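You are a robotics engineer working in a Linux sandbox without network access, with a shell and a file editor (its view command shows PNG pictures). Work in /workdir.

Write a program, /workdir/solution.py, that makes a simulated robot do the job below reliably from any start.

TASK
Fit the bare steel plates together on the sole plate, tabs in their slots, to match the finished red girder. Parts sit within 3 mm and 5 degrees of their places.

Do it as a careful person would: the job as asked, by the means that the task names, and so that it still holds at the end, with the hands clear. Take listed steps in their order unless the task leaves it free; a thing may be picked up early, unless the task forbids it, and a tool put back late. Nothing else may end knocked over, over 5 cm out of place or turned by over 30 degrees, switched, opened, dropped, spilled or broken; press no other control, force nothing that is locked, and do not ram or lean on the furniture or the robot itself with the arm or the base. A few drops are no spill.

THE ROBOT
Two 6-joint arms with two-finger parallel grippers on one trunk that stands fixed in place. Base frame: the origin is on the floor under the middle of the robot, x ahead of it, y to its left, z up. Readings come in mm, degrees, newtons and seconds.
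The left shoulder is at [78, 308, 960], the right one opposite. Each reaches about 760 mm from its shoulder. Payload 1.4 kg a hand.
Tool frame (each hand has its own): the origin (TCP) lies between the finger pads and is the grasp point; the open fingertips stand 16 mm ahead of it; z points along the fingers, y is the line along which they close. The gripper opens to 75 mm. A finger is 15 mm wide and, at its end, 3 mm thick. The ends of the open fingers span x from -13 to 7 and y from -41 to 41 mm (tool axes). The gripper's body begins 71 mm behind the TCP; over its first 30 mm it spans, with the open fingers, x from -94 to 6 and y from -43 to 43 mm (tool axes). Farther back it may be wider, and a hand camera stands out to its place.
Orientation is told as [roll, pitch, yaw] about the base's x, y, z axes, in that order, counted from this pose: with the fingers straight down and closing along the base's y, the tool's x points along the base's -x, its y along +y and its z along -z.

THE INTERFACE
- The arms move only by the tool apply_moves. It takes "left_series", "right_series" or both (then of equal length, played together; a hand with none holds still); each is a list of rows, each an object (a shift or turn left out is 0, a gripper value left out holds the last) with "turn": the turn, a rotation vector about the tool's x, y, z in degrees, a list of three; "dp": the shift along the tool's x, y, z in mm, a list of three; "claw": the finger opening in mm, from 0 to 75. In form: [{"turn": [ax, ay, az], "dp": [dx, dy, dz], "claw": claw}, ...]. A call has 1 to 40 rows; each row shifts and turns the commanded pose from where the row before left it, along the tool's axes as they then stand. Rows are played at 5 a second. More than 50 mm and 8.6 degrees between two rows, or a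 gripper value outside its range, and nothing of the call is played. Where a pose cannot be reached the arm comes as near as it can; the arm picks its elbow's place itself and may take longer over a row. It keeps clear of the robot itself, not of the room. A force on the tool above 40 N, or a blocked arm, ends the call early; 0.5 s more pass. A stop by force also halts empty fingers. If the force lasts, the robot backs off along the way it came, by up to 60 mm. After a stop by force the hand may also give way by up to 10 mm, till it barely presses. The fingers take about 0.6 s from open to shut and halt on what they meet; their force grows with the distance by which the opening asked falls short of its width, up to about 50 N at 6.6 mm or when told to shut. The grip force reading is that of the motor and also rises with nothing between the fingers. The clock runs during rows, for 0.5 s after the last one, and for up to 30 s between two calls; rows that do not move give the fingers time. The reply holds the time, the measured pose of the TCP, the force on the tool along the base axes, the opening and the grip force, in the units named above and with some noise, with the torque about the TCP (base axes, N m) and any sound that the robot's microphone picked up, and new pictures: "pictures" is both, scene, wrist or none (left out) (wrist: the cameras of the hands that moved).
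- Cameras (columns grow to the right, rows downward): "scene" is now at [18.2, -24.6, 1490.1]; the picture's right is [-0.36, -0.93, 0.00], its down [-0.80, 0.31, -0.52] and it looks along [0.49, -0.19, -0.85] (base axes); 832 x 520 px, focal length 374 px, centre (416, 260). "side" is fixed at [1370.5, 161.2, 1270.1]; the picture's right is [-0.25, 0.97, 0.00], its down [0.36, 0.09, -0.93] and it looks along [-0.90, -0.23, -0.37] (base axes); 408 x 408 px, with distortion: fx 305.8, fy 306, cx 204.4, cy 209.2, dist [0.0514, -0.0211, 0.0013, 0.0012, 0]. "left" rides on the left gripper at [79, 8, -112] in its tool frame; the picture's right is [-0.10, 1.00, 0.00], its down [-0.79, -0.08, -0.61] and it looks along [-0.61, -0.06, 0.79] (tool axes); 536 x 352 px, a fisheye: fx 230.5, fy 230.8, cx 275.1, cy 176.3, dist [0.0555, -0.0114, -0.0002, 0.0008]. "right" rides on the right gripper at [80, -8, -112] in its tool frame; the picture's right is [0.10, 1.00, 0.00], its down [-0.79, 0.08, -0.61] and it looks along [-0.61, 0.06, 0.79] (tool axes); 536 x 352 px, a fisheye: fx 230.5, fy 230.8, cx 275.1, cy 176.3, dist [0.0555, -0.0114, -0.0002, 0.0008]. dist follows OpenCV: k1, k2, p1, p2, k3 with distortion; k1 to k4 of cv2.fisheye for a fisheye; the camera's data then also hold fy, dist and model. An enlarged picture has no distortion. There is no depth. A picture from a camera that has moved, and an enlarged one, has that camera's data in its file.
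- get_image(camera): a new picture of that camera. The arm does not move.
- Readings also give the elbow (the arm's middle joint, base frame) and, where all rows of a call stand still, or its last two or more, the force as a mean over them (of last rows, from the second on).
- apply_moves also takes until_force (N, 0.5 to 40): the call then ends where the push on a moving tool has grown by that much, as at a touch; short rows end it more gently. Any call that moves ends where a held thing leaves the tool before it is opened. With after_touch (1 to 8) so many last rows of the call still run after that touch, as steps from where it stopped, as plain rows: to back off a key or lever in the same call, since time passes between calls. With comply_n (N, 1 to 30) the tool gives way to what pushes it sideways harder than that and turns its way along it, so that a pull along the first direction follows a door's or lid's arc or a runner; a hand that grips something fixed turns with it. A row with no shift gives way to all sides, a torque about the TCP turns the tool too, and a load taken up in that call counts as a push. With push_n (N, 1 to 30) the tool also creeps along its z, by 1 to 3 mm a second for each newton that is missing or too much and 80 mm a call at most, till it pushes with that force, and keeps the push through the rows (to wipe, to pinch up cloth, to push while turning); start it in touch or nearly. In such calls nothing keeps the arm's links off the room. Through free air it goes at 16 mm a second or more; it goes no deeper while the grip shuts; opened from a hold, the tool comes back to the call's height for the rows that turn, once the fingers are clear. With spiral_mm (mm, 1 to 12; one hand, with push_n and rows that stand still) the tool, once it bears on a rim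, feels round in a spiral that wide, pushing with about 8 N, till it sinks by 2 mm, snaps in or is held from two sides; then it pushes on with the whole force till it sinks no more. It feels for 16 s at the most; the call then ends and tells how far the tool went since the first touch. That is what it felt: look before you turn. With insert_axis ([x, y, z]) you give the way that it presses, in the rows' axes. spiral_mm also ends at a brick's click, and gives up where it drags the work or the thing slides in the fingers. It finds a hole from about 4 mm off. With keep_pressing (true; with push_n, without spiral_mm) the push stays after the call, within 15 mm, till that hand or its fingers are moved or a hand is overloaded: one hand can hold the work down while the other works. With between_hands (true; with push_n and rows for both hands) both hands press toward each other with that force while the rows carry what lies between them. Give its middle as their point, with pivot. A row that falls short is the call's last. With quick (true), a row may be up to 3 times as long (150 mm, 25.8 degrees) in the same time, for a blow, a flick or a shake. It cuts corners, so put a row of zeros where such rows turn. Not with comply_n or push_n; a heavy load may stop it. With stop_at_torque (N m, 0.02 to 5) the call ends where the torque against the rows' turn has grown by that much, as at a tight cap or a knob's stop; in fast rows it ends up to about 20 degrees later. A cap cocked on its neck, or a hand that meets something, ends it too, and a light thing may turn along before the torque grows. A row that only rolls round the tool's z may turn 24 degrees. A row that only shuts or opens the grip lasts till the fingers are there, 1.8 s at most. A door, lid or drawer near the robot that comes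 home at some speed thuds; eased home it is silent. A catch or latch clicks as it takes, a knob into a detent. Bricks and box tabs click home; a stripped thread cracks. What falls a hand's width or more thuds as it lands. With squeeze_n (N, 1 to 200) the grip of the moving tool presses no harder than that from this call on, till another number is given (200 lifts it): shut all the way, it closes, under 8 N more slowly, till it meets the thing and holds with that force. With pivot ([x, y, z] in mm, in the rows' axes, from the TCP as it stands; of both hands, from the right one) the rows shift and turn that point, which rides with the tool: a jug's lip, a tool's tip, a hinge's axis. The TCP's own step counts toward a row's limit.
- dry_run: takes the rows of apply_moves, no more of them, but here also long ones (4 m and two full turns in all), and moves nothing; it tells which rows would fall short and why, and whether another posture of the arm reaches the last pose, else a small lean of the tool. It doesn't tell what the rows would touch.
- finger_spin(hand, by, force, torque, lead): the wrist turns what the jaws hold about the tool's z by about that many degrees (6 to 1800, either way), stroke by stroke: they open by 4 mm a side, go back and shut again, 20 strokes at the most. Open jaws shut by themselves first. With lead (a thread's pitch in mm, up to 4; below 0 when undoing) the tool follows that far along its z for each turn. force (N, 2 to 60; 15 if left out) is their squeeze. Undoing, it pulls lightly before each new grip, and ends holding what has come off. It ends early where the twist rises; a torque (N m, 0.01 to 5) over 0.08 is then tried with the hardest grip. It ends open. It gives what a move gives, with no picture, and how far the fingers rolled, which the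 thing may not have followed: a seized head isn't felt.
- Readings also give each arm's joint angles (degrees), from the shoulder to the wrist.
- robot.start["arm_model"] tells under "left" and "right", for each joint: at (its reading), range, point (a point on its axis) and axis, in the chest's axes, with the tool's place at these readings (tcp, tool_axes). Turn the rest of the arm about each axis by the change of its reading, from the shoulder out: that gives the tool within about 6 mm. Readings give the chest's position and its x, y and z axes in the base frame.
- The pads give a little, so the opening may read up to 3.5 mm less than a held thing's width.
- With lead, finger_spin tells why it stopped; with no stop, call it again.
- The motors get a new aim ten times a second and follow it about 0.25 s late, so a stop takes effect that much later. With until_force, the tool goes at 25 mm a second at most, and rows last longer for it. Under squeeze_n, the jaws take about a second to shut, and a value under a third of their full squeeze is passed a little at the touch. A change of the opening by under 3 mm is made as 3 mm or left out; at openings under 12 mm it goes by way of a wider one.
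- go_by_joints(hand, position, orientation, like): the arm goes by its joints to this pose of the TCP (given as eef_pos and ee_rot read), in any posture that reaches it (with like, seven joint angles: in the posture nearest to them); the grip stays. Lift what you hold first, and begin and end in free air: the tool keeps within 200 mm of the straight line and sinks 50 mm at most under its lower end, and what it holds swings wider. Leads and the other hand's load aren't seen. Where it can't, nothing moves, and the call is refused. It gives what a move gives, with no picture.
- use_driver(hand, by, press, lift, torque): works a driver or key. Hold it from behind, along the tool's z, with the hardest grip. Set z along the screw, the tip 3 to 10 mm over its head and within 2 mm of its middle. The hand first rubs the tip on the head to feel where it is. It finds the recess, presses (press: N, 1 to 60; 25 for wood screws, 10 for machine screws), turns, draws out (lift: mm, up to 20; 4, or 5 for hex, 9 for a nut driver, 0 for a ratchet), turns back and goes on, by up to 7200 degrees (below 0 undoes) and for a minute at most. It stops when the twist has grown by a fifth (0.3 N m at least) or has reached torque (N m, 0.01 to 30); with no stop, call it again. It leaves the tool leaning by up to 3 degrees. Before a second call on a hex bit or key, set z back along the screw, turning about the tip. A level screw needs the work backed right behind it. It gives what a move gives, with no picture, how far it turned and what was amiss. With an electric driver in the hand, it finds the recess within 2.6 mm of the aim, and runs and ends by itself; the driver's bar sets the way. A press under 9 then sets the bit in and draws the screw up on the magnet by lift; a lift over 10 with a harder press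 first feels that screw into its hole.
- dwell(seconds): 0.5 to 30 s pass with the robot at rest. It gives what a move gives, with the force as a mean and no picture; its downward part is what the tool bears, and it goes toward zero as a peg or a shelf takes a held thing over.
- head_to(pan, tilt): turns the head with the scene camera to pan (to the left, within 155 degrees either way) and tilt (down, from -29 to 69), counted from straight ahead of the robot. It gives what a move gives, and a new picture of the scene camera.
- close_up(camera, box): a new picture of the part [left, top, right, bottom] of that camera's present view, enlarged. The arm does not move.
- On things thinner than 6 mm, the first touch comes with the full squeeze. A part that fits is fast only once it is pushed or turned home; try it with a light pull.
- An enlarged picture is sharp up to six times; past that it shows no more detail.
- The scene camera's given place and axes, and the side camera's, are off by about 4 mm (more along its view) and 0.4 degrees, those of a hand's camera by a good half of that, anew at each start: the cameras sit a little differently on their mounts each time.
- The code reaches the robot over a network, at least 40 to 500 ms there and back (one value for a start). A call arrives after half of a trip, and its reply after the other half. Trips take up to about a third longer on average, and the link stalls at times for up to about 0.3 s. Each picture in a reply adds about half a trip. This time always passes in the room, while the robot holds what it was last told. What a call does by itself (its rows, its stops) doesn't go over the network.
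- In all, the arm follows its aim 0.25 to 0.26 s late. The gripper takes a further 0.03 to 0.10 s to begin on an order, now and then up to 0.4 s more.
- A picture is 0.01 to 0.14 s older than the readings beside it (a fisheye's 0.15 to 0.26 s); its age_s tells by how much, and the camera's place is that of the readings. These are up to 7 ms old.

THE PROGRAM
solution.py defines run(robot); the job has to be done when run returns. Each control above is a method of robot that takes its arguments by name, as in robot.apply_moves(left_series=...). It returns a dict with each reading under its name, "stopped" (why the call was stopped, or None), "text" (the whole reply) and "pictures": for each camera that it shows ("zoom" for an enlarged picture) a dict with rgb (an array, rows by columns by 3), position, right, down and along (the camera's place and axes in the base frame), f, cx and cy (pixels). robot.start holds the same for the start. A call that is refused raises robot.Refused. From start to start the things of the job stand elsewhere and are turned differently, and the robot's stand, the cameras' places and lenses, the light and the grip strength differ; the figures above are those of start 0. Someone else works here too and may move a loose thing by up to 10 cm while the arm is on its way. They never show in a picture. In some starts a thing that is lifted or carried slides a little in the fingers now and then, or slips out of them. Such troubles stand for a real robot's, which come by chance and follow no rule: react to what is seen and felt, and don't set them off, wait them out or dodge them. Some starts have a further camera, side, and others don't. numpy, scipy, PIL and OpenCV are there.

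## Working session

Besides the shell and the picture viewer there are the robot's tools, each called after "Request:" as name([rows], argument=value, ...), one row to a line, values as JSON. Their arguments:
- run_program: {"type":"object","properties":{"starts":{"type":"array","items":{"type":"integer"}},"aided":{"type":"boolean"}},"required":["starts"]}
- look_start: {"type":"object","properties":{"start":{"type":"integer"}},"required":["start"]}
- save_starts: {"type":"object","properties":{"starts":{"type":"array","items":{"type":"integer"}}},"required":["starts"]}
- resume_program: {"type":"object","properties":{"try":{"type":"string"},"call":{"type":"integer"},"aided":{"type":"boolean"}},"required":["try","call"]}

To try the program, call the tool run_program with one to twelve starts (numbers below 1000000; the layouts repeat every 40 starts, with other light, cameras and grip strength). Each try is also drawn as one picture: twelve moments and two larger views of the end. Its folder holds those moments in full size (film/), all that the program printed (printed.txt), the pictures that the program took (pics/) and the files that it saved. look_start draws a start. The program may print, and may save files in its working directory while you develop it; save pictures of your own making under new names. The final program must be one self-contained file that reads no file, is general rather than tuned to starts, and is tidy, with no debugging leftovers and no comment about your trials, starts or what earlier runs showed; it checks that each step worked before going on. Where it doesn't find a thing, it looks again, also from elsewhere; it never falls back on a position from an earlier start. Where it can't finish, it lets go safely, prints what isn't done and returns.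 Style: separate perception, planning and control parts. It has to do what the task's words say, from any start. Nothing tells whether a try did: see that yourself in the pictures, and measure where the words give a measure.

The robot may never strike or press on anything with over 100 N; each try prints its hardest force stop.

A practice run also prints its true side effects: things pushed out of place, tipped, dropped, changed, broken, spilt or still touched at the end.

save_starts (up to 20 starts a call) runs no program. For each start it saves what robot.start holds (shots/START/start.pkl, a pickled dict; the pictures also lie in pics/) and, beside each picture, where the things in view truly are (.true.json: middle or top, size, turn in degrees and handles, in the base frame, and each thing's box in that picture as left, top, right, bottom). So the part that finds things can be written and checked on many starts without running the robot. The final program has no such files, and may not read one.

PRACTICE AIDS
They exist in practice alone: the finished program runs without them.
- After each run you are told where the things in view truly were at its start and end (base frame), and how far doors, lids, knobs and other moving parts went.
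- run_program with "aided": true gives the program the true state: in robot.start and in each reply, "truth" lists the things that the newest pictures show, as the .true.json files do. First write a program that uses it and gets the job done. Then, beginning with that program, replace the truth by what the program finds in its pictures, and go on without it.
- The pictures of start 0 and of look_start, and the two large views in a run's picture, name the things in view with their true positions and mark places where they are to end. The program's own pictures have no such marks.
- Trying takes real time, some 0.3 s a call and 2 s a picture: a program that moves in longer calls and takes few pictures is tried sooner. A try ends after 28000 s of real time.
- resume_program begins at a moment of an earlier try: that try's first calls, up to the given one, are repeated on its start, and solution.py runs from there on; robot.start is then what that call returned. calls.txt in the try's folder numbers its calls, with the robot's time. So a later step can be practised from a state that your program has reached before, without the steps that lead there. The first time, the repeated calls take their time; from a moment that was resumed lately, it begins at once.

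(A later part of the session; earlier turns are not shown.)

```bash
cd /workdir; cat src/00_head.py src/10_shapes.py src/25_scene.py
```

```text
"""Builds a tab-and-slot girder from loose steel plates with two soft arms.

Perception fits the edges of plate models to the pictures of the head and hand
cameras, planning chooses arms, grasps and paths, and control servoes each
plate into its slots and checks the result.
"""
import copy
import functools
import itertools

import cv2
import numpy as np
from scipy import ndimage
from scipy.optimize import linear_sum_assignment
from scipy.spatial.transform import Rotation

# ---------------------------------------------------------------------------
# Geometry (millimetres and degrees; poses are 4 x 4 matrices)
# ---------------------------------------------------------------------------

UP = np.array([0.0, 0.0, 1.0])
FINGERS_DOWN = np.diag([-1.0, 1.0, -1.0, 1.0])


def unit(vector):
    return vector / np.maximum(np.linalg.norm(vector, axis=-1, keepdims=True), 1e-12)


def pose(position=(0, 0, 0), turn=(0, 0, 0)):
    """The pose with this position and rotation vector."""
    matrix = np.eye(4)
    matrix[:3, :3] = cv2.Rodrigues(np.radians(np.asarray(turn, float)))[0]
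    matrix[:3, 3] = position
    return matrix


def poses(twists):
    """The poses for many rows of a position and a rotation vector."""
    matrices = np.tile(np.eye(4), (len(twists), 1, 1))
    matrices[:, :3, :3] = Rotation.from_rotvec(twists[:, 3:], degrees=True).as_matrix()
    matrices[:, :3, 3] = twists[:, :3]
    return matrices


def lattice(spans, steps):
    """All the rows whose entries run from minus their span to plus it, in these steps."""
    counts = np.floor(np.divide(spans, steps) + 1e-6).astype(int)
    return (np.indices(2 * counts + 1).reshape(len(counts), -1).T - counts) * np.asarray(steps, float)


def level_pose(x, y, z, yaw=0.0):
    return pose((x, y, z), (0, 0, yaw))


def inverse(matrix):
    result = np.eye(4)
    result[:3, :3] = matrix[:3, :3].T
    result[:3, 3] = -matrix[:3, :3].T @ matrix[:3, 3]
    return result


def twist(matrix):
    """Position and rotation vector of a pose, as six numbers."""
    return np.r_[matrix[:3, 3], Rotation.from_matrix(matrix[:3, :3]).as_rotvec(degrees=True)]


def offset(origin, target):
    """Where target lies in the axes of origin, as a twist."""
    return twist(inverse(origin) @ target)


def apply(matrix, points):
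    return np.asarray(points, float) @ matrix[:3, :3].T + matrix[:3, 3]


def yaw_of(matrix):
    return float(np.degrees(np.arctan2(matrix[1, 0], matrix[0, 0])))


def tilt_of(matrix):
    return float(np.degrees(np.arccos(np.clip(matrix[2, 2], -1, 1))))


def raised(matrix, height):
    return pose(UP * height) @ matrix


def between(start, end, share):
    """The pose that lies this share of the straight way from start to end."""
    result = start @ pose(turn=offset(start, end)[3:] * share)
    result[:3, 3] += (end[:3, 3] - start[:3, 3]) * share
    return result


def wrapped(angle, period=360.0):
    return (angle + period / 2) % period - period / 2


def level_hull(points):
    """The points that span the hull of them all as seen from above, counter-clockwise."""
    return points[cv2.convexHull(points[:, :2].astype(np.float32), returnPoints=False)[:, 0]]


def evenly_along(line, count):
    lengths = np.r_[0, np.cumsum(np.linalg.norm(np.diff(line, axis=0), axis=1))]
    return np.array([np.interp(np.linspace(0, lengths[-1], count), lengths, column) for column in line.T]).T


# ---------------------------------------------------------------------------
# Models of the plates and their racks
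# ---------------------------------------------------------------------------

GAUGE = 6.0
SLOT = 7.0
CHAMFER = 2.0
TAB_CHAMFER = 1.5
UPRIGHT = pose(turn=(90, 0, 0))


class Prism:
    """A counter-clockwise outline with holes, extruded along its frame's z."""

    CELL = 0.5
    RIM = 30.0

    def __init__(self, outline, holes, thickness, frame):
        self.loops = [np.array(outline, float)] + [np.array(hole, float)[::-1] for hole in holes]
        self.frame, self.half = frame, thickness / 2
        self.low = np.r_[self.loops[0].min(0), -self.half]
        self.high = np.r_[self.loops[0].max(0), self.half]
        self.is_box = len(outline) == 4 and not holes
        self.corner = self.low[:2] - self.RIM
        size = np.ceil((self.high[:2] + self.RIM - self.corner) / self.CELL).astype(int)
        across, along = np.meshgrid(*[self.corner[i] + (np.arange(size[i]) + 0.5) * self.CELL for i in (0, 1)],
                                    indexing="ij")
        solid = np.zeros(size, bool)
        for loop in self.loops:
            for a, b in zip(loop, np.roll(loop, -1, 0)):
                if a[1] != b[1]:
                    crossing = a[0] + (along - a[1]) * (b[0] - a[0]) / (b[1] - a[1])
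                    solid ^= ((a[1] > along) != (b[1] > along)) & (across < crossing)
        self.field = self.CELL * np.where(solid, 0.5 - ndimage.distance_transform_edt(solid),
                                          ndimage.distance_transform_edt(~solid) - 0.5)

    def moved(self, place):
        twin = copy.copy(self)
        twin.frame = place @ self.frame
        return twin

    def outline_distance(self, points):
        exact = (points[..., :2] - self.corner) / self.CELL
        inside = np.clip(exact, 0, np.array(self.field.shape) - 1)
        cells = inside.astype(int)
        return self.field[cells[..., 0], cells[..., 1]] + self.CELL * np.linalg.norm(exact - inside, axis=-1)

    def distance(self, points):
        """Signed distance of points that are given in the prism's frame."""
        flat, deep = self.outline_distance(points), np.abs(points[..., 2]) - self.half
        return np.hypot(np.maximum(flat, 0), np.maximum(deep, 0)) + np.minimum(np.maximum(flat, deep), 0)

    def hides(self, eye, points, skin=0.2):
        """Which of the points the prism hides from the eye, all in its frame."""
        rays = eye - points
        rays[np.abs(rays) < 1e-9] = 1e-9
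        first, second = (self.low + skin - points) / rays, (self.high - skin - points) / rays
        enter = np.maximum(np.minimum(first, second).max(1), 0)
        leave = np.minimum(np.maximum(first, second).min(1), 1)
        hidden = enter < leave
        if not self.is_box and hidden.any():
            shares = np.linspace(enter[hidden], leave[hidden], 14).T
            probes = points[hidden, None] + shares[..., None] * rays[hidden, None]
            hidden[hidden] = (self.outline_distance(probes) < -0.3).any(1)
        return hidden

    def edges(self):
        """Yields each sharp edge: its ends, and the normal and span of both its faces."""
        depth = UP * self.half
        for loop in self.loops:
            corners = np.c_[loop, np.zeros(len(loop))]
            sides = np.roll(corners, -1, 0) - corners
            normals = unit(np.cross(sides, UP))
            for i, (corner, side, normal) in enumerate(zip(corners, sides, normals)):
                for sign in (1, -1):
                    yield (corner + sign * depth, corner + side + sign * depth,
                           sign * UP, -8 * normal, normal, -2 * sign * depth)
                if normal @ normals[i - 1] < 0.8:
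                    yield corner - depth, corner + depth, normal, side, normals[i - 1], -sides[i - 1]


class Shape:
    """A rigid set of prisms, with points a millimetre apart along their edges."""

    def __init__(self, name, *prisms):
        self.name, self.prisms = name, prisms
        points, vectors, order = [], [], []
        for prism in prisms:
            for start, end, *faces in prism.edges():
                count = max(1, int(np.linalg.norm(end - start) - 1))
                steps = np.arange(count) - (count - 1) / 2
                points.append(apply(prism.frame, (start + end) / 2 + steps[:, None] * unit(end - start)))
                vectors.append(np.tile(np.array([unit(end - start), *faces]) @ prism.frame[:3, :3].T, (count, 1, 1)))
                order.append(np.arange(count) - count // 2)
        self.points, self.order = np.concatenate(points), np.concatenate(order)
        vectors = np.concatenate(vectors)
        self.tangents, self.normals, self.spans = vectors[:, 0], vectors[:, 1::2], vectors[:, 2::2]
        self.low, self.high = self.points.min(0), self.points.max(0)
        self.middle = (self.low + self.high) / 2
        self.outline = self.points[self.order % 8 == 0]

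    def distance(self, points):
        return np.min([prism.distance(apply(inverse(prism.frame), points)) for prism in self.prisms], axis=0)


class Wire:
    """Bare lines that a camera sees from either side, to be fitted like a shape's edges."""

    prisms = ()

    def __init__(self, lines):
        pieces = [np.linspace(start, end, int(np.linalg.norm(end - start)) + 2)
                  for line in lines for start, end in zip(line, line[1:])]
        self.points = np.vstack([piece[1:-1] for piece in pieces])
        self.tangents = unit(np.vstack([piece[2:] - piece[1:-1] for piece in pieces]))
        self.order = np.arange(len(self.points))
        self.normals = np.tile([UP, -UP], (len(self.points), 1, 1))
        self.spans = 50 * (self.normals + 1)


def rectangle(x, y, length, width):
    return [(x + i * length / 2, y + j * width / 2) for i, j in ((-1, -1), (1, -1), (1, 1), (-1, 1))]


def circle(x, y, diameter):
    angles = np.radians(np.arange(0, 360, 22.5))
    return list(zip(x + diameter / 2 * np.cos(angles), y + diameter / 2 * np.sin(angles)))


def tab(x, width, root, tip):
    """Corners of a chamfered tab, in counter-clockwise order."""
    way = np.sign(root - tip)
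    flank = [(width / 2, root), (width / 2, tip + way * TAB_CHAMFER), (width / 2 - TAB_CHAMFER, tip)]
    return [(x - way * a, b) for a, b in flank] + [(x + way * a, b) for a, b in flank[::-1]]


def notch(x, mouth, end):
    """Corners of an open slot with a chamfered mouth, in counter-clockwise order."""
    way = np.sign(end - mouth)
    flank = [(SLOT / 2 + CHAMFER, mouth), (SLOT / 2, mouth + way * CHAMFER), (SLOT / 2, end)]
    return [(x - way * a, b) for a, b in flank] + [(x + way * a, b) for a, b in flank[::-1]]


def block(x, y, z, length, width, height, holes=()):
    return Prism(rectangle(0, 0, length, width), holes, height, pose((x, y, z + height / 2)))


def upright_plate(name, outline, holes=()):
    return Shape(name, Prism(outline, holes, GAUGE, UPRIGHT))


def rack(name, length, width, rail_places, rail_length):
    rails = [block(x, y + side * 8, 8, rail_length, 8, 20) for x, y in rail_places for side in (-1, 1)]
    return Shape(name, block(0, 0, 0, length, width, 8), *rails)


def fingertips(opening):
    """The outline of both fingertips in the tool frame, as the hand's camera sees it."""
    rim = np.array([(6, 15, -30), (6, 11.5, -22), (6, 7.5, -12), (6, 5.9, -2), (6, 3, 14), (6, 0, 14),
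                    (-4.7, 0, 14), (-14.5, 0.3, 6), (-22, 0.5, -2), (-42, 1.4, -30)]) + (0, opening / 2, 0)
    return Wire([rim, rim * (1, -1, 1)])


SOLE = Shape("sole plate", block(0, 0, 0, 260, 110, 10,
                                 [rectangle(x, 0, 25, SLOT) for x in (-85, 85)]
                                 + [rectangle(x, y, SLOT, 21) for x in (-114, 114) for y in (-28, 28)]))
FLANGE = Shape("flange plate", block(0, 0, 0, 219, 58, GAUGE,
                                     [rectangle(x, 0, 19, SLOT) for x in (-30, 30)]
                                     + [rectangle(x, y, SLOT, 13) for x in (-80, 80) for y in (-16, 16)]))
WEB = upright_plate("web", [(-110, 9), *tab(-85, 24, 9, 0), *tab(85, 24, 9, 0), (110, 9), (110, 73),
                            *notch(60, 73, 40.3), *tab(30, 18, 73, 78.4), *notch(0, 73, 40.3),
                            *tab(-30, 18, 73, 78.4), *notch(-60, 73, 40.3), (-110, 73)])
STIFFENER = upright_plate("stiffener", [(-50, 0), *notch(0, 0, 33), (50, 0), (50, 14),
                                        (28, 63.4), (-28, 63.4), (-50, 14)])
END_PLATE = upright_plate("end plate", [(-50, 9), *tab(-28, 20, 9, 0), *tab(28, 20, 9, 0), (50, 9), (50, 91),
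                                        (-50, 91)], [circle(x, z, 14) for x in (-30, 30) for z in (30.7, 69)])
CLEAT = upright_plate("cleat", [(-28, 5.4), *tab(-16, 12, 5.4, 0), *tab(16, 12, 5.4, 0), (28, 5.4), (28, 57.4),
                                *notch(0, 57.4, 24.5), (-28, 57.4)], [circle(x, 41.4, 11) for x in (-17, 17)])
GUSSET = upright_plate("gusset", [(-35, 0), *notch(20, 0, 21), (36, 0), (36, 46), (7, 46), (-35, 7.5)])

PLATE_RACK = rack("plate rack", 124, 250, [(0, y) for y in range(-100, 101, 50)], 90)
CLEAT_RACK = rack("cleat rack", 110, 200, [(0, y) for y in range(-75, 76, 50)], 70)
WEB_RACK = rack("web rack", 250, 56, [(-85, 0), (85, 0)], 50)
BEARER = Shape("bearer", block(0, 0, 0, 180, 76, 8), *[block(x, 0, 8, 15, 72, 14) for x in (-55, 55)])

NEWTONS = {WEB: 6.4, STIFFENER: 2.3, END_PLATE: 3.7, FLANGE: 5.6, CLEAT: 1.2, GUSSET: 1.1, SOLE: 21.3}
PLACES = ([(WEB, level_pose(0, 0, 1))]
          + [(STIFFENER, level_pose(x, 0, 10, 90)) for x in (0, -60, 60)]
          + [(FLANGE, level_pose(0, 0, 74))]
          + [(END_PLATE, level_pose(x, 0, 1, 90)) for x in (-114, 114)]
          + [(CLEAT, level_pose(80, 0, 74.6, 90)), (GUSSET, level_pose(60, 0, 80))]
          + [(CLEAT, level_pose(-80, 0, 74.6, 90)), (GUSSET, level_pose(-60, 0, 80, 180))])
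SAMPLE = Shape("sample girder", *SOLE.prisms, *[shape.prisms[0].moved(place) for shape, place in PLACES])
STOCK = {PLATE_RACK: ([level_pose(0, y, 8) for y in range(-100, 101, 50)], [STIFFENER] * 3 + [END_PLATE] * 2),
         CLEAT_RACK: ([level_pose(0, y, 8) for y in range(-75, 76, 50)], [CLEAT, GUSSET] * 2),
         WEB_RACK: ([level_pose(0, 0, 8)], [WEB])}


class Node:
    """A frame that hangs on a parent frame, with or without a shape."""

    def __init__(self, shape=None, local=None, parent=None):
        self.shape, self.parent = shape, parent
        self.local = np.eye(4) if local is None else local

    @property
    def world(self):
        return self.local if self.parent is None else self.parent.world @ self.local

    def corners(self, margin, headroom=0.0):
        """The corners of a box around the shape, in the world."""
        low, high = self.shape.low - margin, self.shape.high + margin + UP * headroom
        return apply(self.world, list(itertools.product(*zip(low, high))))

    def hang_on(self, parent):
        self.local = self.world if parent is None else inverse(parent.world) @ self.world
        self.parent = parent

    def rides_on(self, other):
        return self is other or (self.parent is not None and self.parent.rides_on(other))


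class Scene:
    """What is known of the bench: its outline, the sole plate, the fixtures and the loose plates."""

    def __init__(self, outline, sole, fixtures, plates):
        self.outline, self.sole, self.fixtures, self.plates = outline, sole, fixtures, plates
        self.bench_height = sole.local[2, 3]

    def bodies(self, *left_out):
        return [body for body in (self.sole, *self.fixtures, *self.plates) if body not in left_out]

    def landmarks(self, support=None):
        """A support with all that stands on it, or else all that is on the bench."""
        supports = [support] if support else [self.sole, *self.fixtures]
        return [body for body in self.bodies() if any(body.rides_on(support) for support in supports)]
```

```bash
cd /workdir; cat src/50_plan.py src/60_arm.py
```

```text
# ---------------------------------------------------------------------------
# Planning: clearance and routes
# ---------------------------------------------------------------------------

FINGER_HEIGHTS = [-71, -52, -44, -28, -10, 0, 16]
FINGER_BACK = [-94, -94, -72, -42, -29, -22, -5]
FINGER_THICKNESS = [25, 25, 25, 15, 7.5, 6, 3]


def hand_spheres(opening, load=None):
    """Spheres (x, y, z, radius) in the tool frame that outline the fingers, the body, the camera and a load."""
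    spheres = []
    for z in (16, 12, 8, 4, 0, -5, -10, -16, -22, -28, -36, -44, -52, -62):
        back, thickness = np.interp(z, FINGER_HEIGHTS, FINGER_BACK), np.interp(z, FINGER_HEIGHTS, FINGER_THICKNESS)
        spheres += [(x, side * (opening / 2 + depth), z, 0 if z > -30 else 2) for side in (-1, 1)
                    for depth in (0, thickness) for x in np.linspace(back, 6, min(9, int(3 - back / 7)))]
    spheres += [(x, y, -86, 17) for x in np.linspace(-80, -8, 5) for y in np.linspace(-29, 29, 4)]
    spheres += [(-44, 0, z, 40) for z in (-125, -160, -195)]
    spheres += [(x, 0, -115, radius) for x, radius in ((15, 18), (45, 18), (84, 27))]
    if load:
        spheres += [(*point, 0) for point in apply(load.local, load.shape.outline)]
    return np.array(spheres, float)


def gaps(points, bodies, reach=70.0):
    """Each point's distance from the nearest of the bodies, up to reach."""
    result = np.full(points.shape[:-1], reach)
    for body in bodies:
        local = apply(inverse(body.world), points)
        near = ((local > body.shape.low - reach) & (local < body.shape.high + reach)).all(-1)
        if near.any():
            result[near] = np.minimum(result[near], body.shape.distance(local[near]))
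    return result


def clearance(tools, spheres, bodies, floor=-np.inf):
    """For each pose, the smallest gap between the spheres that ride on it and the bodies or the floor."""
    tools = np.asarray(tools)
    centres = spheres[:, :3] @ np.swapaxes(tools[..., :3, :3], -1, -2) + tools[..., None, :3, 3]
    return (np.minimum(gaps(centres, bodies), centres[..., 2] - floor) - spheres[:, 3]).min(-1)


class FloorPlan:
    """How much room each point of the bench has from the bench's edge and from the footprints of some bodies."""

    CORNER = np.array([0, -1000])

    def __init__(self, outline, bodies):
        free = np.zeros((2000, 1300), np.uint8)
        footprints = [level_hull(apply(body.world, body.shape.points)) for body in bodies]
        for polygon in (outline, *footprints):
            cv2.fillConvexPoly(free, np.round(polygon[:, :2] - self.CORNER).astype(np.int32), int(polygon is outline))
        self.field = cv2.distanceTransform(free, cv2.DIST_L2, 5)

    def room(self, places, points):
        """For each pose, the least room that any of the points riding on it has."""
        flat = points @ np.swapaxes(places[..., :2, :3], -1, -2) + (places[..., None, :2, 3] - self.CORNER + 0.5)
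        cells = np.clip(flat, 0, np.array(self.field.shape[::-1]) - 1).astype(int)
        return self.field[cells[..., 1], cells[..., 0]].min(-1)


def travel(start, end):
    """The length of a move, with a degree counted as four millimetres."""
    return float(np.linalg.norm(offset(start, end) * (1, 1, 1, 4, 4, 4)))


def drawn_back(calibration, tool, height, distance):
    """The pose that is so much higher than the tool and so much nearer to the arm's base."""
    return pose(UP * height + distance * unit((calibration.kinematics.base - tool[:3, 3]) * (1, 1, 0))) @ tool


def above(calibration, tool, height):
    """A pose at this height over the tool, as nearly plumb as the arm's reach allows."""
    candidates = np.array([drawn_back(calibration, tool, height, distance) for distance in range(0, 90, 6)])
    return candidates[np.argmax(np.minimum(calibration.slack(candidates), 8))]


def plan_route(calibration, start, goal, spheres, bodies, floor):
    """Joint readings whose straight connections lead from start to goal with the most room."""
    def stations(tool):
        backs = [drawn_back(calibration, tool, height, distance) for height, distance
                 in ((0, 0), (30, 0), (70, 10), (25, 50), (60, 60), (110, 60), (110, 130), (160, 150))]
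        return [calibration.joints(back) for back in backs if back is backs[0] or calibration.slack(back) > 5]

    def cost(first, second):
        length = travel(calibration.tool(first), calibration.tool(second))
        tools = [calibration.tool(joints) for joints in np.linspace(first, second, int(length / 18) + 3)[1:-1]]
        room = clearance(tools, spheres, bodies, floor)
        return length * np.mean(1 + (np.maximum(30 - room, 0) / 8) ** 3 + 500 * (room < 2))

    exits, entries = stations(start), stations(goal)
    exits = [(cost(exits[0], joints), joints) for joints in exits]
    entries = [(cost(joints, entries[0]), joints) for joints in entries]
    best_cost, best = np.inf, None
    for (leaving, first), (arriving, second) in itertools.product(exits[::-1], entries[::-1]):
        if leaving + arriving + travel(calibration.tool(first), calibration.tool(second)) < best_cost:
            total = leaving + arriving + cost(first, second)
            if total < best_cost:
                best_cost, best = total, [first, second, entries[0][1]]
    return best


# ---------------------------------------------------------------------------
# Planning: grasps, and which arm carries which plate
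# ---------------------------------------------------------------------------

HALF_TURN = level_pose(0, 0, 0, 180)
IMPOSSIBLE = 1000.0
REGRASP_COST = 10.0
RACK_LIFT = 28.0
PLUMB_LIFT = {WEB: 18, STIFFENER: 70, FLANGE: 15, END_PLATE: 40, CLEAT: 15, GUSSET: 24}


class Grasp:
    """A pose of the tool in a plate's frame, with the width that it grips and how far it opens for that."""

    def __init__(self, tool, width, opening, cost=0.0):
        self.tool, self.width, self.opening, self.cost = tool, width, opening, cost


def fingertips_at(point, yaw, tilt):
    """The tool pose with the fingertips at the point, the camera facing yaw and the fingers tilted that way."""
    return level_pose(*point, yaw) @ pose(turn=(0, -tilt, 0)) @ FINGERS_DOWN @ pose((0, 0, -16))


def face_grasps(shape):
    """Pinches of an upright plate by its faces."""
    pad = np.array([(x, 0, z) for z in range(15, -4, -2) for x in range(5, -14, -2)
                    if x >= np.interp(z, FINGER_HEIGHTS, FINGER_BACK)])
    plate = shape.prisms[0]
    for yaw, tilt, x in itertools.product((0, 180), range(0, 61, 10), range(-41, 42, 2)):
        tool = fingertips_at((x, 0, max(shape.high[2] - 23, 25 + tilt / 10)), yaw, tilt)
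        touch = apply(tool, pad)
        touch = touch[plate.outline_distance(apply(inverse(plate.frame), touch)) < 0]
        cover = len(touch) / len(pad)
        if cover > 0.25:
            moment = NEWTONS[shape] * abs(touch[:, 0].mean() - shape.middle[0])
            yield Grasp(tool, GAUGE, 28, 4 * (1 - cover) ** 2 + moment / 100 + ((tilt - 20) / 25) ** 2)


def notch_grasps():
    """Pinches of the web by a tooth, with the fingers in two of its notches."""
    for x, side, tilt in itertools.product((-30, 30), (-1, 1), (20, 30, 40)):
        yield Grasp(fingertips_at((x, 2 * side, 60), 90 * side, tilt), 53, 56, 3 + ((tilt - 25) / 25) ** 2)


def edge_grasps():
    """Pinches of the flange across its width."""
    for x, yaw, tilt in itertools.product(range(-44, 45, 4), (0, 180), range(0, 51, 10)):
        yield Grasp(fingertips_at((x, 0, -6), yaw, tilt), 58, 75, abs(x) / 20 + ((tilt - 10) / 25) ** 2)


@functools.cache
def grasps_of(shape):
    if shape is FLANGE:
        return list(edge_grasps())
    return list(face_grasps(shape)) + (list(notch_grasps()) if shape is WEB else [])


def equivalents(shape, place):
    """The poses in which a plate of this shape fills the place."""
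    return [place] if shape is GUSSET else [place, place @ HALF_TURN]


def is_seated(plate, place):
    misses = [offset(variant, plate.local) for variant in equivalents(plate.shape, place)]
    return any(np.abs(miss[:3]).max() < 2.5 and np.abs(miss[3:]).max() < 11 for miss in misses)


def reach_costs(calibration, tools, lift):
    slack = np.minimum(calibration.slack(tools), calibration.slack(raised(tools, lift)))
    return np.where(slack < 2, IMPOSSIBLE - 10 * slack, (np.maximum(24 - slack, 0) / 9) ** 2 + 2 * np.maximum(7 - slack, 0))


def crowding_costs(grasps, place, bodies, floor):
    """For each grasp of a plate at this place, a cost for how near the open hand comes to other things."""
    room = np.zeros(len(grasps))
    for width, opening in {(grasp.width, grasp.opening) for grasp in grasps}:
        index = [i for i, grasp in enumerate(grasps) if grasp.opening == opening]
        shut = hand_spheres(width)
        spheres = np.vstack([hand_spheres(opening), shut[shut[:, 2] > 5]])
        room[index] = clearance([place @ grasps[i].tool for i in index], spheres, bodies, floor)
    return np.where(room < 2.4, IMPOSSIBLE, (np.maximum(8 - room, 0) / 3.5) ** 2)


class Transfer:
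    """One carry: an arm takes a plate by a grasp to a pose on a support, or on the bench if that is None."""

    def __init__(self, plate, side, grasp, support, place):
        self.plate, self.side, self.grasp = plate, side, grasp
        self.target = Node(local=place, parent=support)


class TransferPlanner:
    """Chooses plates, arms and grasps that work both where a plate is and where it has to go."""

    def __init__(self, scene, calibrations):
        self.scene, self.calibrations = scene, calibrations

    def costs(self, plate, grasps, place, lift):
        """For each arm, the cost of each grasp of the plate when it stands at this world pose."""
        tools = place @ np.array([grasp.tool for grasp in grasps])
        crowding = crowding_costs(grasps, place, self.scene.bodies(plate), self.scene.bench_height)
        return np.array([reach_costs(calibration, tools, lift) + crowding for calibration in self.calibrations.values()])

    def pick_costs(self, plate):
        grasps = grasps_of(plate.shape)
        return self.costs(plate, grasps, plate.world, RACK_LIFT) + [grasp.cost for grasp in grasps]

    def place_costs(self, plate, grasps, place):
        return np.array([self.costs(plate, grasps, self.scene.sole.world @ variant, PLUMB_LIFT[plate.shape])
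                         for variant in equivalents(plate.shape, place)])

    def cheapest(self, plate, grasps, costs, support, places):
        """The carry for the least of the costs, which are indexed by place, arm and grasp."""
        place, arm, grasp = np.unravel_index(costs.argmin(), costs.shape)
        return Transfer(plate, list(self.calibrations)[arm], grasps[grasp], support, places[place])

    def next_transfer(self, plates, places):
        """The carry that best serves the first of the places, when these like plates have to fill them all."""
        grasps = grasps_of(plates[0].shape)
        picks = [self.pick_costs(plate) for plate in plates]
        drops = [self.place_costs(plates[0], grasps, place) for place in places[:len(plates)]]
        table = [[min((pick + drop).min(), pick.min() + drop.min() + REGRASP_COST) for pick in picks] for drop in drops]
        table[0] = np.multiply(table[0], 1.05)
        chosen = linear_sum_assignment(table)[1][0]
        return self.carry(plates[chosen], grasps, picks[chosen], drops[0], places[0])

    def onward_transfer(self, plate, side, grasp, place):
        """The best carry for a plate that is in the hand already."""
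        grasps = [Grasp(inverse(plate.local), grasp.width, grasp.opening)]
        pick = np.array([[0 if arm == side else IMPOSSIBLE] for arm in self.calibrations])
        return self.carry(plate, grasps, pick, self.place_costs(plate, grasps, place), place)

    def carry(self, plate, grasps, pick, drop, place):
        """The carry to the place, or to the bench if another grasp serves the place much better."""
        direct = (pick + drop).min()
        if direct > pick.min() + REGRASP_COST:
            stopover = self.stopover(plate, grasps, pick, place, min(direct, IMPOSSIBLE))
            if stopover:
                return stopover
        if direct >= IMPOSSIBLE:
            raise Trouble(f"no hand can bring the {plate.shape.name} to its place")
        return self.cheapest(plate, grasps, pick + drop, self.scene.sole, equivalents(plate.shape, place))

    def free_spots(self, plate):
        """Poses on the bench where the plate can stand on its edge with room around it."""
        twists = lattice((300, 600, 0, 0, 0, 180), (30, 30, 1, 1, 1, 30)) + (450, 0, self.scene.bench_height, 0, 0, 0)
        spots = poses(twists[twists[:, 5] < 180])
        foot = np.linspace(plate.shape.low, plate.shape.high, 5) * (1, 0, 0)
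        return spots[FloorPlan(self.scene.outline, self.scene.bodies(plate)).room(spots, foot) > 21 + plate.shape.high[1]]

    def stopover(self, plate, grasps, pick, place, to_beat):
        """A carry to a spot on the bench where the plate can be taken by a grasp that suits its place."""
        regrasps = grasps_of(plate.shape)
        drop = self.place_costs(plate, regrasps, place).min(0) + [grasp.cost for grasp in regrasps]
        if pick.min() + drop.min() + REGRASP_COST >= to_beat:
            return None
        spots = self.free_spots(plate)
        estimate = np.linalg.norm(spots[:, :3, 3] - self.scene.sole.world[:3, 3], axis=1) / 300
        for choice, costs in ((grasps, pick), (regrasps, drop)):
            by_arm = []
            for row, calibration in zip(costs, self.calibrations.values()):
                by_arm += [row[i] + reach_costs(calibration, spots @ choice[i].tool, RACK_LIFT) for i in np.argsort(row)[:60:2]]
            estimate += np.min(by_arm, axis=0)
        best = None
        for rank, spot in enumerate(spots[np.argsort(estimate)[:150:3]]):
            if best and rank > 8:
                break
            leaving = pick + self.costs(plate, grasps, spot, RACK_LIFT)
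            total = leaving.min() + (drop + self.costs(plate, regrasps, spot, RACK_LIFT)).min() + REGRASP_COST
            if total < to_beat:
                to_beat, best = total, self.cheapest(plate, grasps, leaving[None], None, [spot])
        return best


# ---------------------------------------------------------------------------
# Control: one soft arm
# ---------------------------------------------------------------------------

JOINT_STIFFNESS = 1000 * np.radians([80, 80, 80, 10, 10, 10])  # N mm for a degree
JOINT_PLAY = np.array([0.2, 0.28, 0.1, 0.1, 0.12, 0.1])  # degrees that friction holds a joint back
ROW_SECONDS = 0.2
ROWS_PER_CALL = 40
ZERO = np.zeros(3)


def rest(count):
    return [{"dp": [0.0, 0.0, 0.0]}] * count


class Arm:
    """Drives the tool to true poses, allowing for the joints' give, friction and offsets."""

    def __init__(self, robot, side):
        self.robot, self.side, self.reply = robot, side, robot.start
        self.kinematics = Kinematics(robot.start, side)
        self.calibration = Calibration(self.kinematics)
        self.hand = Node(local=self.read())
        self.camera = Node(local=inverse(self.read()) @ camera_pose(robot.start["pictures"][side]), parent=self.hand)
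        outward = np.sign(self.kinematics.base[1])
        self.home = fingertips_at(self.kinematics.base + (175, 165 * outward, 10), -12 * outward, 30)
        self.load, self.is_shut = None, False
        self.restart_from(self.read())

    def restart_from(self, command):
        self.command, self.aim = command, self.kinematics.joints(command)
        self.heading, self.trim, self.give = np.zeros((3, 6))

    def read(self):
        turn = Rotation.from_euler("xyz", self.reply[self.side + "_ee_rot"], degrees=True)
        return pose(self.reply[self.side + "_eef_pos"], turn.as_rotvec(degrees=True)) @ FINGERS_DOWN

    @property
    def joints(self):
        return self.kinematics.joints(self.read())

    @property
    def opening(self):
        return self.reply[self.side + "_width"]

    def take_reply(self, reply):
        self.reply = reply
        self.hand.local = self.calibration.tool(self.joints)

    def play(self, rows):
        for first in range(0, len(rows), ROWS_PER_CALL):
            self.take_reply(self.robot.apply_moves(**{self.side + "_series": rows[first:first + ROWS_PER_CALL]}))
            if self.reply["stopped"] or any("out of reach" in key for key in self.reply):
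                self.restart_from(self.read())
                raise Trouble(self.reply["stopped"] or f"the {self.side} arm fell short of a pose")

    def deflection(self, joints, force, point):
        """How far the joints give when they bear the load and exert a force at a point of the tool frame."""
        tool, jacobian = self.kinematics.forward(joints + self.calibration.state[:6])
        efforts = [(force, point)]
        if self.load:
            efforts.append((UP * NEWTONS[self.load.shape], apply(self.load.local, self.load.shape.middle)))
        torque = np.zeros(6)
        for effort, place in efforts:
            effort = effort @ tool[:3, :3]
            torque += np.degrees(effort @ jacobian[:3]) + np.cross(place, effort) @ jacobian[3:]
        return torque / JOINT_STIFFNESS

    def row_to(self, aim, give, effort=0.0):
        """The row that takes the joints to aim while they give by so much, effort of which is for a force."""
        self.heading = np.clip(self.heading + (aim + give - self.aim - self.give + effort / 2) / 0.1, -1, 1)
        self.aim, self.give = aim, give
        joints = np.clip(aim + give + self.trim + JOINT_PLAY * self.heading, *self.kinematics.limits.T)
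        command = self.kinematics.forward(joints)[0]
        step, self.command = offset(self.command, command), command
        return {"dp": step[:3].tolist(), "turn": step[3:].tolist()}

    def rows_along(self, aims, force=ZERO, point=ZERO):
        """Rows through these joint readings, over the first few of which the force builds up."""
        before = self.give - self.deflection(self.aim, force, point)
        effort = self.deflection(self.aim, force, point) - self.deflection(self.aim, ZERO, ZERO)
        ramp = int(np.abs(before / (1, 1, 1, 2, 2, 2)).max() / 0.5) + 1
        aims = list(aims) + [aims[-1]] * (ramp - len(aims))
        return [self.row_to(aim, self.deflection(aim, force, point) + before * max(0, 1 - (i + 1) / ramp), effort)
                for i, aim in enumerate(aims)]

    def rows_toward(self, goal, speed, force=ZERO, point=ZERO):
        """Rows along the straight line to a true pose, at speed in millimetres a second."""
        start = self.calibration.tool(self.aim)
        shares = np.linspace(0, 1, int(travel(start, goal) / (speed * ROW_SECONDS)) + 2)[1:]
        return self.rows_along([self.calibration.joints(between(start, goal, share)) for share in shares], force, point)

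    def move(self, *goals, speed=50, force=ZERO, point=ZERO):
        self.play([row for goal in goals for row in self.rows_toward(goal, speed, force, point)] + rest(1))

    def follow(self, route):
        """Goes through the joint readings of a route, with a gentle start and stop."""
        corners = [self.aim, *route]
        path = np.vstack([np.linspace(first, second, 9) for first, second in zip(corners, corners[1:])])
        tools = [self.kinematics.forward(joints)[0] for joints in path]
        lengths = np.cumsum([0] + [travel(first, second) + 1e-6 for first, second in zip(tools, tools[1:])])
        phase = np.linspace(0, 1, int(lengths[-1] / 20) + 3)[1:]
        stops = lengths[-1] * (phase - (0.55 * np.sin(2 * np.pi * phase) + 0.15 * np.sin(4 * np.pi * phase)) / (2 * np.pi))
        self.give, self.trim = self.give + self.trim, np.zeros(6)
        self.play(self.rows_along(np.array([np.interp(stops, lengths, column) for column in path.T]).T) + rest(2))

    def accept_position(self):
        """Takes the joints' readings as the aim that the present command achieves."""
        self.trim = np.clip(self.trim + self.aim - self.joints, -1.5, 1.5)
        self.aim = self.joints

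    def relax(self):
        """Stops pushing and bearing, so that the hand stays put when the fingers open."""
        self.load = None
        self.aim, self.give, self.trim = self.joints, self.aim + self.give + self.trim - self.joints, np.zeros(6)
        rows = self.rows_along([self.aim])
        self.heading = np.zeros(6)
        self.play(rows + [self.row_to(self.aim, self.give)])

    def grip(self, opening):
        self.is_shut = opening == 0
        self.play([{"claw": float(opening)}] + rest(1))

    def go_home_by_joints(self):
        """Goes from free air to the home pose, before anything is known of the bench."""
        self.restart_from(self.home)
        orientation = Rotation.from_matrix((self.home @ FINGERS_DOWN)[:3, :3]).as_euler("xyz", degrees=True)
        try:
            self.take_reply(self.robot.go_by_joints(hand=self.side, position=self.home[:3, 3].tolist(),
                                                    orientation=orientation.tolist(), like=np.insert(self.aim, 2, 0).tolist()))
        except self.robot.Refused:
            self.restart_from(self.read())
            self.follow([self.kinematics.joints(self.home)])

    def view(self, box=None):
        """A new picture of the hand's camera, or of the part of it in the box."""
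        reply = self.robot.close_up(camera=self.side, box=box) if box else self.robot.get_image(camera=self.side)
        return View(reply["pictures"]["zoom" if box else self.side], self.camera)
```

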